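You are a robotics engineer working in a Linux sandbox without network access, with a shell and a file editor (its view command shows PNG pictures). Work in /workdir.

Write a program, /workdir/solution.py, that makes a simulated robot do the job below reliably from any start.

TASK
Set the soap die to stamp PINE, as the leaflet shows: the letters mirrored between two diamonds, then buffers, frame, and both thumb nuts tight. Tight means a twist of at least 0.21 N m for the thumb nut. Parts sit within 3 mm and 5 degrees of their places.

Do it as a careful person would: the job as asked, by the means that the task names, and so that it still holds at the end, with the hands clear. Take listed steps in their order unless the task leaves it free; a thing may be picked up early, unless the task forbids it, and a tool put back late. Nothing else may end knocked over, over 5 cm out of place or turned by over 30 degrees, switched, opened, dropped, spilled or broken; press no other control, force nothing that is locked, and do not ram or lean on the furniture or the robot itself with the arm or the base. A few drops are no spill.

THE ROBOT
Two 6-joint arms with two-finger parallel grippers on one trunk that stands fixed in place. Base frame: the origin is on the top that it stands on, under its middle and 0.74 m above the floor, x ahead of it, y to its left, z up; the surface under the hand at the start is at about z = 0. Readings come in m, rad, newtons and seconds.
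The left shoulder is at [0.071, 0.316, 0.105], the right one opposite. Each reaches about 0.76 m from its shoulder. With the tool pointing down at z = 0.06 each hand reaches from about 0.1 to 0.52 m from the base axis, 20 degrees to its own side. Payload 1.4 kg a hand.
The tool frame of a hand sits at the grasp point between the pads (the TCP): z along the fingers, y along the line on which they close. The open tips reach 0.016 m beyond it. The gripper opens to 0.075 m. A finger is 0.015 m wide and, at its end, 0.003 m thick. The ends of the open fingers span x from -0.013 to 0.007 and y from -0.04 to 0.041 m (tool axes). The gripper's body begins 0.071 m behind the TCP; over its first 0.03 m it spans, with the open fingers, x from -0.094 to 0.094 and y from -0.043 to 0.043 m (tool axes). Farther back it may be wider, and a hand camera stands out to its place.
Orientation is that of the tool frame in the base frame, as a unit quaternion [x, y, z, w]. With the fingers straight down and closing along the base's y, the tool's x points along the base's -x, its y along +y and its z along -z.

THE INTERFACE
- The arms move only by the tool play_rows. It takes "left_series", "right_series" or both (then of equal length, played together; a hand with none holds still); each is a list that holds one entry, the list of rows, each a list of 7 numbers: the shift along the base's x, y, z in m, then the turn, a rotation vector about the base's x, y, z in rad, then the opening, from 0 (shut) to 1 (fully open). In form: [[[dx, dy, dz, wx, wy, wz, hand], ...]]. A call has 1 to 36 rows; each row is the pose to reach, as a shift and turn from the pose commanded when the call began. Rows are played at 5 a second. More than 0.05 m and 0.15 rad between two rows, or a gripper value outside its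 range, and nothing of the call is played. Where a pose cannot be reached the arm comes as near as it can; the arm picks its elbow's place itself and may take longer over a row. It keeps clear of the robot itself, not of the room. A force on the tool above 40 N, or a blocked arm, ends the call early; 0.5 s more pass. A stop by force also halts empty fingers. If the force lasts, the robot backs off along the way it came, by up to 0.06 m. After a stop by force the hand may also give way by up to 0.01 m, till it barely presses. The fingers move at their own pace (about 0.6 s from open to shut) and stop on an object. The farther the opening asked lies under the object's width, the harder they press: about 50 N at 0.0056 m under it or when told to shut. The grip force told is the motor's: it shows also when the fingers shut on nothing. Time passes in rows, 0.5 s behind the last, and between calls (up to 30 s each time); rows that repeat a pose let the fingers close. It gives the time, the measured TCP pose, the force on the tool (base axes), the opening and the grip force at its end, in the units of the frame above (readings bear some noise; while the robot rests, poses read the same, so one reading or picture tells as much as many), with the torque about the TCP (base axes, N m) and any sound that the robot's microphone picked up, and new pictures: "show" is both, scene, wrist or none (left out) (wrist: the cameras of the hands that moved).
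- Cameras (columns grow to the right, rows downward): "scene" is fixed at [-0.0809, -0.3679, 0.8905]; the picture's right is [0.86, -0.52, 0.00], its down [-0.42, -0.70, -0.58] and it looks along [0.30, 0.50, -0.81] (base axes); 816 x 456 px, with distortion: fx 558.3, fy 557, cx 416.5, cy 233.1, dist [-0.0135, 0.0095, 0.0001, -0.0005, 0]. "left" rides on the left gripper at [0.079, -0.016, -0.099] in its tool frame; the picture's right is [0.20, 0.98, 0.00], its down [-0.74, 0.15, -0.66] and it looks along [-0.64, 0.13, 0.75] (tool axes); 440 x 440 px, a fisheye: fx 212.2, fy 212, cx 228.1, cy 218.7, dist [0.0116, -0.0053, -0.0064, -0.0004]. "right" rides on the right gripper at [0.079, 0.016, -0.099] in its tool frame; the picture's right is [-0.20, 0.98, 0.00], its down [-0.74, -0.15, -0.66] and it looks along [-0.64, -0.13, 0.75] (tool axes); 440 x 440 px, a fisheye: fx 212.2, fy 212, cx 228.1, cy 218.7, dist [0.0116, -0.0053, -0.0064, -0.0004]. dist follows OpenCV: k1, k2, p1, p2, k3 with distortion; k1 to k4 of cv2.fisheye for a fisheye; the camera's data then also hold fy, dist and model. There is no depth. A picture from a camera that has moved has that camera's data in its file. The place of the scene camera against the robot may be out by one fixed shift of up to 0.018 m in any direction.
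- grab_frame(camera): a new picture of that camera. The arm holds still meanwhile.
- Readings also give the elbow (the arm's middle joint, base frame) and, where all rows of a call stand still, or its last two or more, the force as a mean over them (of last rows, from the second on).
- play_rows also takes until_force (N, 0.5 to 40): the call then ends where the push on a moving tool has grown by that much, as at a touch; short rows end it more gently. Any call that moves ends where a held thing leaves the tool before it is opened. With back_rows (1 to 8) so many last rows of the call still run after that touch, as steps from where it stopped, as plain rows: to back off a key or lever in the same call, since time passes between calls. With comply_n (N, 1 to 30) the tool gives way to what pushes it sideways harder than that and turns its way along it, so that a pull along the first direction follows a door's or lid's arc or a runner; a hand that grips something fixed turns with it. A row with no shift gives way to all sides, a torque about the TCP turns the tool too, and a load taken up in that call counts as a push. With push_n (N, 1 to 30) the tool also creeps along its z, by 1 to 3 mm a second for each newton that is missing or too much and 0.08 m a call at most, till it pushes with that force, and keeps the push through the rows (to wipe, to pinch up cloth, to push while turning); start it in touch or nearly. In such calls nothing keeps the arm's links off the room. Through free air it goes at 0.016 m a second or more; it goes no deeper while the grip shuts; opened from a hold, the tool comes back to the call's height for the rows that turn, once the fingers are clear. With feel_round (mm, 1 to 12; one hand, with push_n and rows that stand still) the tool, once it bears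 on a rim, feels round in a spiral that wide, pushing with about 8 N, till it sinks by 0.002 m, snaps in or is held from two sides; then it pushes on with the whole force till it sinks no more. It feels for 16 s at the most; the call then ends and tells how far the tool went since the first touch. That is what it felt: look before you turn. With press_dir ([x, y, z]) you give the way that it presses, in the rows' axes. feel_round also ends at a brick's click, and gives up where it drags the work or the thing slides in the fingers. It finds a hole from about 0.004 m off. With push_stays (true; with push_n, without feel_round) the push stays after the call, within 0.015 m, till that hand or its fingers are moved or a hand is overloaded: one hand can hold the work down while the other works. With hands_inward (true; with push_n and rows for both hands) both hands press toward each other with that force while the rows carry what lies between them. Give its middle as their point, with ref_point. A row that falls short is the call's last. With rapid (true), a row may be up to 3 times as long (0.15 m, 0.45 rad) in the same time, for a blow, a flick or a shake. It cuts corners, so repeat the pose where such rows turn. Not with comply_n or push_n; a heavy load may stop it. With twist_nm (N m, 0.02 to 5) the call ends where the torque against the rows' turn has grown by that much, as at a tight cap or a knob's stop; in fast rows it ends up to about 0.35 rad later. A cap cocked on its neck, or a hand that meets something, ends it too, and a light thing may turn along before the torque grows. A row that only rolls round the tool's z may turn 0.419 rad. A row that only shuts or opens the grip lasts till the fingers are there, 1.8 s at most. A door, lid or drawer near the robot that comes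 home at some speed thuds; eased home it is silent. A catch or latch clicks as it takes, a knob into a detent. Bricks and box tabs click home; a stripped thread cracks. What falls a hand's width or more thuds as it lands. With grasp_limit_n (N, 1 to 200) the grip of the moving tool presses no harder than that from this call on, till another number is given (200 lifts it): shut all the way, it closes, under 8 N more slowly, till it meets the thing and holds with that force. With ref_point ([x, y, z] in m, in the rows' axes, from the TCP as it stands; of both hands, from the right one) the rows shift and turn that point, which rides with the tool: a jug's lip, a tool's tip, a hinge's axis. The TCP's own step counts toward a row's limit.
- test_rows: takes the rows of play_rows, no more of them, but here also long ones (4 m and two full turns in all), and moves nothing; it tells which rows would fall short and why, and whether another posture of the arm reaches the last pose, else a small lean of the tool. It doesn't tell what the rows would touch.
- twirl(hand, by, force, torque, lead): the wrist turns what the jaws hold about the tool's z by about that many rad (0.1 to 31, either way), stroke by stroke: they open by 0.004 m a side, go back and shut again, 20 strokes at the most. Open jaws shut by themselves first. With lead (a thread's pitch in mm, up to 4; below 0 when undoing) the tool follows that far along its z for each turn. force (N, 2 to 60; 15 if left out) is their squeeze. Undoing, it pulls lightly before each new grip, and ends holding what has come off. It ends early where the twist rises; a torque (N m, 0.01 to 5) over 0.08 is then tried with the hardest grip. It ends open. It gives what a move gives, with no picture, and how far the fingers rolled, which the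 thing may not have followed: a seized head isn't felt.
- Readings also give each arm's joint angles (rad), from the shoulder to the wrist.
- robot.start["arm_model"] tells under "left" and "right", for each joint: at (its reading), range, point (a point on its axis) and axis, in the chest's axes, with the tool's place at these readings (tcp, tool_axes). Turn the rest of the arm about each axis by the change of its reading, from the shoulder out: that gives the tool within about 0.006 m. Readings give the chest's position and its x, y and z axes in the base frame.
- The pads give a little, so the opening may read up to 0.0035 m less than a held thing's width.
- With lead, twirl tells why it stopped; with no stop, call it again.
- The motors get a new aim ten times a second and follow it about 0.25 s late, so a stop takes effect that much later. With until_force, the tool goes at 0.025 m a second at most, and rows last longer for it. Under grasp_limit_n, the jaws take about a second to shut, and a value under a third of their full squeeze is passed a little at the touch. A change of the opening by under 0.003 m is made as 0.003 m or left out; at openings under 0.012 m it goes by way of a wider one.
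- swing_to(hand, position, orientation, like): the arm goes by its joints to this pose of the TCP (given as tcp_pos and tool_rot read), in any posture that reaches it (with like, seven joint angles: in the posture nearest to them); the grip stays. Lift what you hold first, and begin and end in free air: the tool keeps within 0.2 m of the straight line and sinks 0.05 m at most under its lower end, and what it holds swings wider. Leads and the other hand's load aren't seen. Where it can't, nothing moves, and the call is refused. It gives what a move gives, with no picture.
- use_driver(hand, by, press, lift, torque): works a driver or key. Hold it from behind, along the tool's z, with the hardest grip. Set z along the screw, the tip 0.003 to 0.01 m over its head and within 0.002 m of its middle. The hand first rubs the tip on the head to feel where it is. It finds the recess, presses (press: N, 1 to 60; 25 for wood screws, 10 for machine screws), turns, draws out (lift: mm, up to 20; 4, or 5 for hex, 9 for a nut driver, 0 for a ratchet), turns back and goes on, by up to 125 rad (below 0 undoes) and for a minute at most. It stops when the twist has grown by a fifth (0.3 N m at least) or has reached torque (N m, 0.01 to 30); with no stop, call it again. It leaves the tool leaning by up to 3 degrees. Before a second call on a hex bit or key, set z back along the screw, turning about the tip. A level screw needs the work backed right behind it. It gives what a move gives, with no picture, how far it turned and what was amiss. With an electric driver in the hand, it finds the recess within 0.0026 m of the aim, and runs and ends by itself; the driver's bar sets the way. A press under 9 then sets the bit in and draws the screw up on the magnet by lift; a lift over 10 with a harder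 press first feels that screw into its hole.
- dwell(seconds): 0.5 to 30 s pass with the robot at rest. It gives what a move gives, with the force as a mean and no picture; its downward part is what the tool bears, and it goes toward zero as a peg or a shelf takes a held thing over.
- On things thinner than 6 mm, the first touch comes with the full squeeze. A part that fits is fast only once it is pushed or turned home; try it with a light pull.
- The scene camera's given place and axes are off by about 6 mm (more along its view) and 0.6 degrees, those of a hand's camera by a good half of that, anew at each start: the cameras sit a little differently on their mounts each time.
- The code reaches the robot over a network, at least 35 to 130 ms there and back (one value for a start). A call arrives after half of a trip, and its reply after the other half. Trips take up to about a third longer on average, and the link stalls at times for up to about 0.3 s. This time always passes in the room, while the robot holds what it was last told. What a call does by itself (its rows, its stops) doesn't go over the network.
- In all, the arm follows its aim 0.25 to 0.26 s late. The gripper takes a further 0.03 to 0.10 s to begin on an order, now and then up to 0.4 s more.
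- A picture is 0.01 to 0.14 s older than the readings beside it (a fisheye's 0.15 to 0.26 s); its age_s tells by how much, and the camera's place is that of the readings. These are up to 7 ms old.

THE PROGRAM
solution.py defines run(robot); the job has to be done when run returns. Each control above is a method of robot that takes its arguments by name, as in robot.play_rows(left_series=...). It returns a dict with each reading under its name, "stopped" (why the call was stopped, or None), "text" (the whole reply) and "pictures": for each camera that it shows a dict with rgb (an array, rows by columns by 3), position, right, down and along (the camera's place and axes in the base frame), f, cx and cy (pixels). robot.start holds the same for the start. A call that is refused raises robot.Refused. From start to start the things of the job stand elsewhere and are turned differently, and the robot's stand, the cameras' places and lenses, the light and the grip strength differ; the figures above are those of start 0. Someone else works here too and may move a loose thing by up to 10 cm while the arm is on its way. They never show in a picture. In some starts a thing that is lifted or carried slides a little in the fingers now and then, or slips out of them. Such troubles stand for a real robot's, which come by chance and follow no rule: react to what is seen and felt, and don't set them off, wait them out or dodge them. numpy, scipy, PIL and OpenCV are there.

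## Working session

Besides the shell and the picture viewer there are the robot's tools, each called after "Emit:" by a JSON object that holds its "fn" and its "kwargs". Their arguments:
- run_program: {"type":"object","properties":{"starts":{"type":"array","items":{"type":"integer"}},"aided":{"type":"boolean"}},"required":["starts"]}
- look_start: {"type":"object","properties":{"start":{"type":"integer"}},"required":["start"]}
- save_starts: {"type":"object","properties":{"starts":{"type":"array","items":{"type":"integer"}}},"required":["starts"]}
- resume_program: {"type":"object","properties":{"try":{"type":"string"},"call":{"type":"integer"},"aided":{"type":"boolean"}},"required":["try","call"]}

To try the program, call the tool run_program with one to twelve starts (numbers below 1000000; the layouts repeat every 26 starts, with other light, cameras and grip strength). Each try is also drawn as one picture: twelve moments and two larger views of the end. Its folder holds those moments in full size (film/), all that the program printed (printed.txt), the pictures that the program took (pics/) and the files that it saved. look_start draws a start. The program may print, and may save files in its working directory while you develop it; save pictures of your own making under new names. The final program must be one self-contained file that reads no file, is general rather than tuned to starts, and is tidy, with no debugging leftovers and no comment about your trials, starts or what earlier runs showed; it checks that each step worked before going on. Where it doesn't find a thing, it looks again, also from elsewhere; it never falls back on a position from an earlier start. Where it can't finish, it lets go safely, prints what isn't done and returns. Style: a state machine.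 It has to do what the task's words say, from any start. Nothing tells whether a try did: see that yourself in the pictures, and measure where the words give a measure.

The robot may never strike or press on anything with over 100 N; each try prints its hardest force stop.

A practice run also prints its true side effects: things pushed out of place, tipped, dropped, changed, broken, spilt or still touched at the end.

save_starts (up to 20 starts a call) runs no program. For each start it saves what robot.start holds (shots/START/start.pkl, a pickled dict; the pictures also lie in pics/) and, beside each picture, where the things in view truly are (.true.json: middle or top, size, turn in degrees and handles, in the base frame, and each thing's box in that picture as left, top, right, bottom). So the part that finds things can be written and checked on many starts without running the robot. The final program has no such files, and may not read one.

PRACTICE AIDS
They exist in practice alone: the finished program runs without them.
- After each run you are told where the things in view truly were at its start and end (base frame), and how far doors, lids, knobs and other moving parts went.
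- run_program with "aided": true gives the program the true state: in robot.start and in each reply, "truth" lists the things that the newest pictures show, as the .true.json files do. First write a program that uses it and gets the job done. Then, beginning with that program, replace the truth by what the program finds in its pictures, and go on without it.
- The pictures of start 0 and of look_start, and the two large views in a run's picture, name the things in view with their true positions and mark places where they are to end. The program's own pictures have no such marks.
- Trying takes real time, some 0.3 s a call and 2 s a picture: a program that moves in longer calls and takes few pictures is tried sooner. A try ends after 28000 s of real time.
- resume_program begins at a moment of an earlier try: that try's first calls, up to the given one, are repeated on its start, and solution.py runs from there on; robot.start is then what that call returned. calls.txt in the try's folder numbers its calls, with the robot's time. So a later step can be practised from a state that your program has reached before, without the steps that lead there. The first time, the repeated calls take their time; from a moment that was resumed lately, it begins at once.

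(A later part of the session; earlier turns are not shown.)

```bash
cd /workdir && ls && wc -l src/* && ls runs | tail -20
```

```text
__pycache__
build.py
dev0.py
edge0.py
edit.py
exp
glyph0.py
kin.py
lib.py
mk.sh
pics
pics.py
py
replay.py
replay2.py
rp.py
runs
sheet.py
shots
solution.py
src
start0
tmp
vis0.py
    93 src/10_geometry.py
   136 src/20_arm.py
    91 src/30_view.py
   139 src/40_shapes.py
    78 src/45_fit.py
    93 src/50_calibration.py
   206 src/60_finding.py
   207 src/70_motion.py
   259 src/75_grasps.py
   174 src/80_scene.py
    90 src/85_hands.py
   549 src/90_job.py
  2115 total
017_start3
018_start3
019_start3
020_start0
020_start3
020_start5
020_start7
021_start0
021_start1
021_start13
021_start14
021_start18
021_start19
021_start2
021_start23
021_start4
021_start5
021_start7
021_start8
022_start23
```

```bash
cd /workdir && cat src/90_job.py
```

```text
# ---------------------------------------------------------------- the job

POCKET_PITCH, POCKET_DEPTH = 0.026, 0.008
FRAME_BED = DIE_HEIGHT + 2 * BUFFER.half[2]
NUT_BED = FRAME_BED + 2 * FRAME.half[2]
THREAD_LENGTH = 0.009
SEATING_TWIST, TIGHT_TWIST = 0.25, 0.33
DAB_DEPTH, TOUCH_GIVE = 0.0065, 0.0005
SIDEWAYS = np.array([1, 1, 0, 0, 0, 1])
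MOST_TRIES, MOST_DABS, MOST_TURNS = 10, 12, 12
SURVEY_BEARINGS = ((20, -50), (-10, 0), (-50, 48))
SWEEP = ((0, 0, 0.14, 0, -85), (8, -0.03, 0.09, 0, -45), (-8, 0.04, 0.12, 12, 0), (0, 0, 0.09, 0, 50), (0, 0, 0.13, 0, 90))
BOTH_WAYS_UP = (BLOCKS['I'], BLOCKS['N'], BLOCKS['diamond'], FRAME)


@dataclass(eq=False)
class Step:
    """A part and its seat: x along the die, the heights of its foot there and where it first meets the die."""
    name: str
    shape: Shape
    x: float
    bed: float
    entry: float
    body: Body = None
    tight: bool = False
    tries: int = 0

    @property
    def rim(self):
        return self.entry - self.bed

    def seat(self, die):
        return die @ flat(self.x, 0, self.bed + self.shape.half[2] - DIE_TOP)

    def takes(self, T, die):
        """Whether a part at this pose is on the seat; a loose nut may be anywhere on its thread."""
        off = step_to(self.seat(die), T)
        if self.shape.round:
            off[3:] = lean(T), 0, 0
        elif self.shape in BOTH_WAYS_UP:
            off[3:] = lean(T), 0, wrap(heading(T) - heading(die), np.pi)
        highest = 2.5 * MM + (THREAD_LENGTH if self.shape is NUT and not self.tight else 0)
        return np.linalg.norm(off[:2]) < 3 * MM and -3 * MM < off[2] < highest and np.linalg.norm(off[3:]) < 6 * DEG


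def leaflet_steps(word='PINE'):
    def block(name, pocket):
        return Step(f'{name} in pocket {pocket + 1}', BLOCKS[name], (pocket - 2.5) * POCKET_PITCH,
                    DIE_HEIGHT - POCKET_DEPTH, DIE_HEIGHT)

    studs = (('left', -STUD_X), ('right', STUD_X))
    return ([block(letter, 4 - k) for k, letter in enumerate(word)] + [block('diamond', k) for k in (0, 5)]
            + [Step(f'{side} buffer', BUFFER, x, DIE_HEIGHT, STUD_TOP) for side, x in studs]
            + [Step('frame', FRAME, 0, FRAME_BED, STUD_TOP)]
            + [Step(f'{side} thumb nut', NUT, x, NUT_BED, STUD_TOP) for side, x in studs])


class Job:
    """A state machine: each state does one thing, checks it, and returns the next state."""

    def __init__(self, robot):
        self.rig = Rig(robot)
        self.scene = Scene(self.rig)
        self.steps = leaflet_steps()
        # Tightening one nut eases the frame under the other, so the first is tried again.
        self.to_tighten = self.steps[-2:] + self.steps[-2:-1]
        self.step = self.steps[0]
        self.ready = self.examined = self.quitting = False
        self.part = self.move = self.carried = self.target = self.drift = self.turner = self.clue = None
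        self.type_heading = self.turns = 0

    def run(self):
        state = self.survey
        while state:
            state = self.advance(state)

    def advance(self, state):
        try:
            return state()
        except (Setback, self.rig.robot.Refused) as trouble:
            print(f'{self.step.name}: {trouble}')
            self.step.tries += 1
            self.quitting |= self.step.tries >= MOST_TRIES
            return self.recover if self.step.tries < MOST_TRIES + 3 else self.report

    # ---- getting to know the table

    def survey(self):
        rig, scene = self.rig, self.scene
        roll, known = (0, 40, -40)[self.step.tries % 3] * DEG, len(scene.views) if self.step.tries else 0
        for arm in rig.arms:
            arm.grip = FULL_OPENING
        for bearings in SURVEY_BEARINGS:
            rig.follow({arm: route(arm, posture(arm, polar_pose(arm, bearing * DEG, 0.22, 0.18, 10 * DEG, roll)))
                        for arm, bearing in zip(rig.arms, bearings)})
            for arm in rig.arms:
                scene.overview(arm)
        rig.park(rig.arms)
        scene.learn_cameras()
        scene.find_landmarks(scene.views[known:])
        if DIE not in scene.marks:
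            raise Setback('the die is not to be seen')
        return self.learn_arms

    def learn_arms(self):
        """Each arm looks at a landmark from several postures, which shows how it is off its readings."""
        scene = self.scene
        for arm in self.rig.arms:
            marks = sorted(scene.marks.values(), key=lambda mark: arm.radius(mark.place))
            mark = scene.die if scene.nearest_arm(scene.die.place) is arm else marks[0]
            azimuth, radius = arm.azimuth(mark.place), np.clip(arm.radius(mark.place), 0.22, 0.33)
            seen = []
            for turn, out, height, tilt, roll in SWEEP:
                self.rig.go(arm, posture(arm, polar_pose(arm, azimuth + turn * DEG, radius + out, height,
                                                         tilt * DEG, roll * DEG)))
                seen += scene.sight_landmarks(scene.overview(arm))
            if seen.count(mark) < 2 and arm.radius(mark.place) < 0.45:
                del scene.marks[mark.shape]
                raise Setback(f'the {mark.shape.name} is not where it was')
        return self.tie_arms

    def tie_arms(self):
        """Each arm looks from above at every landmark within its reach, so that both agree on places."""
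        rig, scene = self.rig, self.scene
        for arm in rig.arms:
            rig.make_room(arm)
            for mark in sorted(scene.marks.values(), key=lambda mark: arm.azimuth(mark.place)):
                place = scene.before_leaflet(mark.place)
                for back, height, roll in ((0.06, 0.18, -35), (0, 0.12, 35)) * bool(arm.radius(place) < 0.64):
                    q = viewpoint(arm, place + back * unit(arm.foot - place), height, roll * DEG)
                    if rig.allows(arm, route(arm, q)):
                        rig.go(arm, q)
                        scene.find_landmarks([scene.overview(arm)])
        scene.calibrate()
        return self.take_stock

    def take_stock(self):
        scene = self.scene
        if FRAME in scene.marks:
            scene.note(Body(FRAME, scene.marks[FRAME].T))
        scene.find_stands(scene.views)
        if TRAY in scene.marks:
            for roll in (-40, 40):
                scene.scan(self.look_at(scene.home(self.step.shape), 0.13, roll), BLOCKS.values())
        for view in scene.views:
            scene.scan(view, (BUFFER, NUT))
        self.type_heading = next((heading(body.T) for body in scene.loose if body.shape.name in 'EL'), 0)
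        self.ready = True
        return self.choose

    def look_at(self, place, height, roll):
        arm = self.scene.nearest_arm(place)
        arm.grip = FULL_OPENING
        self.rig.go(arm, viewpoint(arm, place, height, roll * DEG))
        return self.rig.look(arm)

    # ---- finding the next part

    def choose(self):
        step = next((step for step in self.steps if not step.body), None)
        if step:
            self.step = step
            return self.locate
        if self.to_tighten:
            self.step = self.to_tighten[0]
            return self.reach_nut
        return self.finish

    def candidates(self):
        return [body for body in self.scene.loose if body.shape is self.step.shape]

    def locate(self):
        if not self.candidates():
            return self.search
        near = (self.step.seat(self.scene.die.T) if self.clue is None else self.clue)[:3, 3]
        self.part = min(self.candidates(), key=lambda body: np.linalg.norm(body.place - near))
        if not self.part.sure:
            return self.examine
        return self.accept if self.step.takes(self.part.T, self.scene.die.T) else self.plan

    def lookouts(self):
        """Places to look at, each with a height and a roll: where the part last was, where it is kept,
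        round both, and then all over the table."""
        spots = [None if self.clue is None else self.clue[:3, 3], self.scene.home(self.step.shape)]
        spots = [spot for spot in spots if spot is not None]
        yield from ((spot, height, roll) for spot in spots for height, roll in ((0.17, 0), (0.13, -60), (0.13, 60)))
        yield from ((spot + np.r_[offset, 0], 0.15, 0) for spot in spots for offset in circle(0.09, corners=4))
        for arm in self.rig.arms:
            for radius, bearings in ((0.2, (30, -15, -60)), (0.36, (-45, -10, 25))):
                for bearing in np.sign(arm.foot[1]) * np.array(bearings) * DEG:
                    yield polar_pose(arm, bearing, radius, 0)[:3, 3], 0.16, (-40, 40)[self.step.tries % 2]

    def search(self):
        scene = self.scene
        for place, height, roll in self.lookouts():
            view = self.look_at(scene.before_leaflet(place), height, roll)
            scene.weed(view)
            scene.find_stands([view])
            scene.scan(view, [self.step.shape])
            if self.candidates():
                self.examined = True
                return self.locate
        scene.phantoms.clear()
        self.step.tries += 2
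        raise Setback('the part is not to be seen')

    def examine(self):
        """Looks closely at a part from two sides, to see how it lies."""
        scene, part = self.scene, self.part
        scene.forget(part)
        views = [self.look_at(scene.before_leaflet(part.place), 0.088, roll) for roll in (-45, 45)]
        blockers = [body for body in scene.obstacles() if body.sure]
        if part.shape.round:
            places = [place for view in views for place in round_places(view, part.shape)]
            place = min(places, key=lambda place: np.linalg.norm(place - part.place), default=part.place)
            found = fit_round(part.shape, place, views, blockers)
        else:
            found = fit_leaning(part.shape, part.T, views, blockers)
        self.last = found
        if found.good(0.5, 60) and (not part.shape.round or any(has_colour(view, part.shape, found.T) for view in views)):
            scene.note(Body(part.shape, found.T))
        if not any(np.linalg.norm(body.place - part.place) < 0.012 for body in self.candidates()):
            scene.phantoms.append(part)
        self.examined = True
        return self.locate

    # ---- picking it up

    def plan(self):
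        scene, part = self.scene, self.part
        if part.shape in BOTH_WAYS_UP:
            way = heading(scene.die.T) if part.shape is FRAME else self.type_heading
            if np.cos(heading(part.T) - (way if self.clue is None else heading(self.clue))) < 0:
                part.T = part.T @ flat(yaw=np.pi)
        self.move = self.allowed_move(lambda: Planner(scene, part, self.step.seat(scene.die.T)).move())
        if not self.move:
            self.lose_part()
            raise Setback('there is no way to take the part')
        part.T = self.move.start
        return self.reach

    def allowed_move(self, planner):
        """The first of a planner's moves at whose ends the arm keeps clear of the robot itself."""
        for move in itertools.islice(iter(planner, None), 20):
            self.rig.make_room(move.arm)
            ends = [move.goal] if self.carried else [move.start, move.goal]
            refused = [end @ move.hold for end in ends
                       if not self.rig.allows(move.arm, route(move.arm, posture(move.arm, end @ move.hold)))]
            if not refused:
                return move
            move.arm.barred += refused
        for arm in self.rig.arms:
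            arm.barred.clear()

    def lose_part(self):
        self.scene.forget(self.part)
        self.clue = self.part.T

    def sight_part(self, shift_mm, reaches):
        """Sharpens the pose of the part that is to be taken with a new picture."""
        part, view = self.part, self.rig.look(self.move.arm)
        level = lean(part.T) < 3 * DEG
        prior = spread((shift_mm, shift_mm, 0.5), (0.5, 0.5, 4)) if level else spread((shift_mm, shift_mm, 1.5), 3)
        found = self.last = fit(part.shape, part.T, [view], prior, self.scene.obstacles(without=part), reaches)
        self.off = step_to(part.T, found.T)
        astray = np.linalg.norm(found.T[:3, 3] - part.place) > (0.015 if self.examined else 0.006)
        if astray or not found.good(0.45, 20):
            self.lose_part()
            self.scene.weed(view)
            self.scene.find_stands([view])
            self.scene.scan(view, [part.shape])
            self.examined = True
            self.move.arm.mishaps += 1
            raise Setback('the part is not where it was')
        part.T = found.T
        return view

    def reach(self):
        rig, arm, hold = self.rig, self.move.arm, self.move.hold
        arm.grip = min(self.move.width + PICK_SPARE, FULL_OPENING)
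        rig.go(arm, climb(arm, posture(arm, self.part.T @ hold), HAND_HULL)[-1])
        self.sight_part(6, (12, 8, 4, 2, 2))
        rig.straight(arm, shifted(self.part.T @ hold, 0.02 * Z), 0.012)
        self.sight_part(2.5, (6, 3, 2))
        rig.straight(arm, self.part.T @ hold)
        rig.settle(arm, self.part.T @ hold, 1.2 * MM, 2)
        if np.linalg.norm(step_to(arm.tool, self.part.T @ hold)[:3]) > 3.5 * MM:
            arm.barred.append(self.part.T @ hold)
            self.lose_part()
            raise Setback('the fingers do not get round the part')
        return self.grasp

    def grasp(self):
        move, shape = self.move, self.part.shape
        view = self.sight_part(1.5, (4, 2, 2))
        self.lose_part()
        self.rig.set_grip(move.arm, 0, grasp_limit_n=GRIP_FORCE.get(shape, HARDEST_GRIP))
        # The fingers centre the part and square it to their faces; along them it stays as it was seen.
        slack = step_to(inv(move.hold), inv(view.tool) @ self.part.T) * [1, 0, 1, 0, 1, 0]
        carried = Carried(move.arm, shape, move.width, moved(inv(move.hold), slack))
        if not carried.present:
            move.arm.barred.append(view.tool)
            raise Setback('the fingers have missed the part')
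        self.carried = carried
        self.rig.lift(move.arm, carried.hull)
        return self.carry

    # ---- bringing it to its place

    def sight_carried(self):
        view = self.rig.look(self.carried.arm)
        self.carried.sight(view, self.scene.obstacles())
        return view

    def carry(self):
        move, carried = self.move, self.carried
        self.sight_carried()
        above = shifted(move.goal, (self.step.rim if move.final else 0) * Z) @ inv(carried.T)
        self.rig.go(move.arm, climb(move.arm, posture(move.arm, above), carried.hull)[-1], carried.hull)
        return self.aim if move.final else self.lay_down

    def lay_down(self):
        """Sets the part on the table, to take it up again in a better way."""
        move, carried, view = self.move, self.carried, self.sight_carried()
        reach = carried.shape.half[:2] + 0.02
        around = apply(upright(move.goal, 0), np.c_[reach * np.mgrid[-1:1:15j, -1:1:15j].reshape(2, -1).T, np.zeros(225)])
        self.taken = np.mean(view.sees(around, [carried.body]) & ~shows_table(view, around))
        if self.taken < 0.25:
            self.rig.follow({move.arm: climb(move.arm, posture(move.arm, shifted(move.goal, 0.008 * Z) @ inv(carried.T)),
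                                             carried.hull)[::-1]}, 0.012)
            self.rig.straight(move.arm, shifted(move.goal, -2 * MM * Z) @ inv(carried.T), 0.004)
        if carried.body.place[2] > move.goal[2, 3] + 5 * MM:
            self.scene.clutter.append(Body(carried.shape, move.goal))
            raise Setback('the spot on the table is not free')
        laid = self.release()
        self.clue, self.examined = shifted(move.rest, (laid.place - move.goal[:3, 3]) * [1, 1, 0]), True
        self.scene.note(Body(laid.shape, self.clue, sure=lean(laid.T) < 5 * DEG))
        return self.recover if self.quitting else self.locate

    def release(self):
        carried, body = self.carried, self.carried.body
        self.carried, self.clue = None, body.T
        self.rig.set_grip(carried.arm, carried.width + RELEASE_SPARE)
        self.rig.lift(carried.arm)
        return body

    def sight_seat(self):
        """Finds the tool's pose that puts the held part on its seat, from a view that has both."""
        die = self.scene.die_in(self.sight_carried(), [self.carried.body])
        self.target = die @ inv(self.scene.die.T) @ self.move.goal @ inv(self.carried.T)
        posture(self.move.arm, self.target)

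    def aim(self):
        arm = self.move.arm
        self.sight_seat()
        for _ in range(3):
            self.rig.straight(arm, shifted(self.target, (self.step.rim + 0.006) * Z), 0.012)
            self.sight_seat()
            miss = step_to(arm.tool, self.target)
            if np.linalg.norm(miss[:2]) < 2.5 * MM and np.linalg.norm(miss[3:]) < 2 * DEG:
                break
        return self.feel_height

    def dab(self, aim, above):
        """Lowers the part from a height till it bears on something. Returns how far it is off the aim."""
        rig, arm, rim = self.rig, self.move.arm, self.step.rim
        rig.settle(arm, shifted(aim, (rim + above) * Z))
        rig.straight(arm, shifted(aim, (rim - DAB_DEPTH) * Z), 0.003)
        self.note_dab(step_to(self.target, arm.tool))
        return step_to(aim, arm.tool)

    def feel_height(self):
        """Touches the part down beside its seat, which tells its height better than a picture does, and
        how the tool drifts on its way down."""
        arm = self.move.arm
        off = self.dab(shifted(self.target, 0.006 * self.target[:3, 1]), 0.006)
        self.drift = 0.7 * off * SIDEWAYS
        self.felt = off[2] - self.step.rim + TOUCH_GIVE
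        self.carried.hangs_lower(self.felt)
        self.rig.straight(arm, shifted(arm.tool, 0.005 * Z))
        self.sight_seat()
        return self.insert

    def insert(self):
        """Dabs the part at its seat, a little elsewhere after each miss, till it sinks in."""
        arm = self.move.arm
        search = Search(self.step.shape, self.move.goal[:3, :3])
        for dab in range(MOST_DABS):
            off = self.dab(moved(self.target, search.best() - self.drift), 2.5 * MM)
            if off[2] < self.step.rim - 3.7 * MM:
                return self.start_thread if self.step.shape is NUT else self.press_home
            self.drift = (self.drift + off * SIDEWAYS) / 2
            search.missed(step_to(self.target, arm.tool))
            self.rig.straight(arm, shifted(arm.tool, 3.5 * MM * Z))
            if dab % 2 == 1:
                self.sight_seat()
        raise Setback('the part does not go in')

    def press_home(self):
        """Presses the part down to its seat, jiggling it where it catches on the way."""
        arm = self.move.arm
        home = shifted(self.target, step_to(self.target, arm.tool)[:3] * [0.7, 0.7, 0] - 4 * MM * Z)
        for jiggle in (1.5 * MM, 2.5 * MM, 3.5 * MM, 0):
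            self.rig.straight(arm, home, 0.005)
            height = step_to(self.target, arm.tool)[2]
            self.note_dab(step_to(self.target, arm.tool))
            if height < 3.5 * MM:
                self.release()
                return self.check
            ring = np.c_[circle(jiggle, corners=8), np.full(8, height)]
            self.rig.follow({arm: arm.solve(np.array([shifted(home, offset) for offset in ring]))[0]}, 0.002)
        raise Setback('the part does not go home')

    def start_thread(self):
        """Turns the nut back on its stud as far as the arm goes, and then forward under a light push."""
        arm, stud = self.move.arm, (self.target @ self.carried.T)[:3, 3]
        self.carried, self.clue = None, self.carried.body.T
        turner = Turner(self.rig, arm, stud, shifted(self.target, THREAD_LENGTH * Z))
        if turner.first - 15 * DEG < turner.roll < turner.last + 15 * DEG:
            with contextlib.suppress(Stopped):
                turner.roll_to(turner.first, 0.003)
                turner.roll_to(turner.last, 0.006, twist_nm=0.4)
        turner.open()
        self.rig.lift(arm)
        return self.check

    # ---- checking

    def is_seated(self, step, view):
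        """Whether a view shows a step's part on its seat."""
        scene = self.scene
        others = [scene.die] + scene.studs + [body for body in scene.seated if body is not step.body]
        die = scene.die_in(view, [Body(step.shape, step.seat(scene.die.T))])
        guess = shifted(step.seat(die), (THREAD_LENGTH / 2 if step.shape is NUT and not step.tight else 0) * Z)
        prior = spread((1, 1, 4), 2) if step.shape is NUT else spread((2, 2, 1), (1.5, 1.5, 3))
        found = self.last = fit(step.shape, guess, [view], prior, others, (6, 4, 2, 2))
        self.off = step_to(step.seat(die), found.T)
        return found.good(0.45, 14) and step.takes(found.T, die)

    def confirm(self, step, arm):
        """Looks at a step's seat from where the arm is, and if that is not enough from two more sides."""
        place = step.seat(self.scene.die.T)[:3, 3]
        return (self.is_seated(step, self.rig.look(arm))
                or any(self.is_seated(step, self.look_at(place, 0.11, roll)) for roll in (-50, 50)))

    def check(self):
        if not self.confirm(self.step, self.move.arm):
            raise Setback('the part is not on its seat')
        return self.accept

    def accept(self):
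        self.scene.forget(self.part)
        self.step.body = Body(self.step.shape, self.step.seat(self.scene.die.T))
        self.scene.seated.append(self.step.body)
        self.clue, self.examined = None, False
        for arm in self.rig.arms:
            arm.barred, arm.mishaps = [], 0
        return self.choose

    # ---- tightening

    def reach_nut(self):
        rig, stud = self.rig, self.step.body.place
        arm = min(rig.arms, key=lambda arm: abs(arm.radius(stud) - 0.26))
        arm.grip = TURNING_OPENING
        rig.go(arm, viewpoint(arm, stud, 0.09))
        stud = self.step.seat(self.scene.die_in(rig.look(arm)))[:3, 3]
        turner = self.turner = Turner(rig, arm, stud, hand_down((*stud[:2], TURNING_HEIGHT), arm.azimuth(stud)))
        if turner.last - turner.first < 40 * DEG:
            raise Setback('there is no room to turn the nut')
        turner.roll, self.turns = turner.first, 0
        rig.go(arm, posture(arm, turner.tools(turner.roll)))
        return self.tighten if self.step.tight else self.run_down

    def run_down(self):
        """One stroke: the fingers take the nut, turn it as far as the arm goes, let go and turn back."""
        turner = self.turner
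        self.turns += (turner.last - turner.first) / (2 * np.pi)
        if self.turns > MOST_TURNS:
            self.step.tries += 3
            raise Setback('the nut does not get tight')
        turner.open()
        turner.roll_to(turner.first)
        turner.shut()
        try:
            turner.roll_to(turner.last, 2 * MM, twist_nm=SEATING_TWIST)
        except Stopped:
            return self.tighten
        return self.run_down

    def tighten(self):
        """Turns the nut on in small steps till the twist, beyond that of the idle wrist, is enough."""
        turner = self.turner
        turner.open()
        turner.roll_to(max(turner.first, turner.roll - 75 * DEG))
        idle = self.idle = np.mean([turner.nudge(2 * DEG) for _ in range(5)][1:])
        turner.shut()
        self.twists = []
        while turner.roll < turner.last and len(self.twists) < 20:
            self.twists.append(turner.nudge(2 * DEG if not self.twists or self.twists[-1] < TIGHT_TWIST else 0.5 * DEG) - idle)
            if len(self.twists) > 1 and min(self.twists[-2:]) > TIGHT_TWIST:
                turner.open()
                self.rig.lift(turner.arm)
                self.step.tight = True
                return self.check_nut
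        return self.run_down

    def check_nut(self):
        if not self.confirm(self.step, self.turner.arm):
            self.step.tight = False
            self.step.tries += 3
            raise Setback('the nut is not down on the frame')
        self.to_tighten.pop(0)
        return self.choose

    # ---- after a setback, and at the end

    def recover(self):
        """Gets the hands up, puts down what they hold, and goes on from there."""
        rig, carried = self.rig, self.carried
        if carried and carried.present:
            rig.lift(carried.arm, carried.hull)
            self.move = self.allowed_move(lambda: plan_put_down(self.scene, carried))
            if not self.move:
                raise Setback('there is no place to put the part down')
            return self.carry
        if carried:
            self.carried, self.clue = None, carried.body.T
        for arm in rig.arms:
            if arm.grip == 0:
                rig.set_grip(arm, arm.opening + 0.012)
            if lowest(arm, arm.q, HAND_HULL) < TRAVEL_HEIGHT - 0.005:
                rig.lift(arm)
        return self.finish if self.quitting else self.choose if self.ready else self.survey

    def finish(self):
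        self.rig.park(self.rig.arms)
        return self.report

    def report(self):
        left = [step.name for step in self.steps if not step.body]
        left += [f'tightening the {step.name}' for step in self.steps[-2:] if not step.tight]
        print('Not done: ' + ', '.join(left) + '.' if left else 'The die is set, and both thumb nuts are tight.')


def run(robot):
    Job(robot).run()
```

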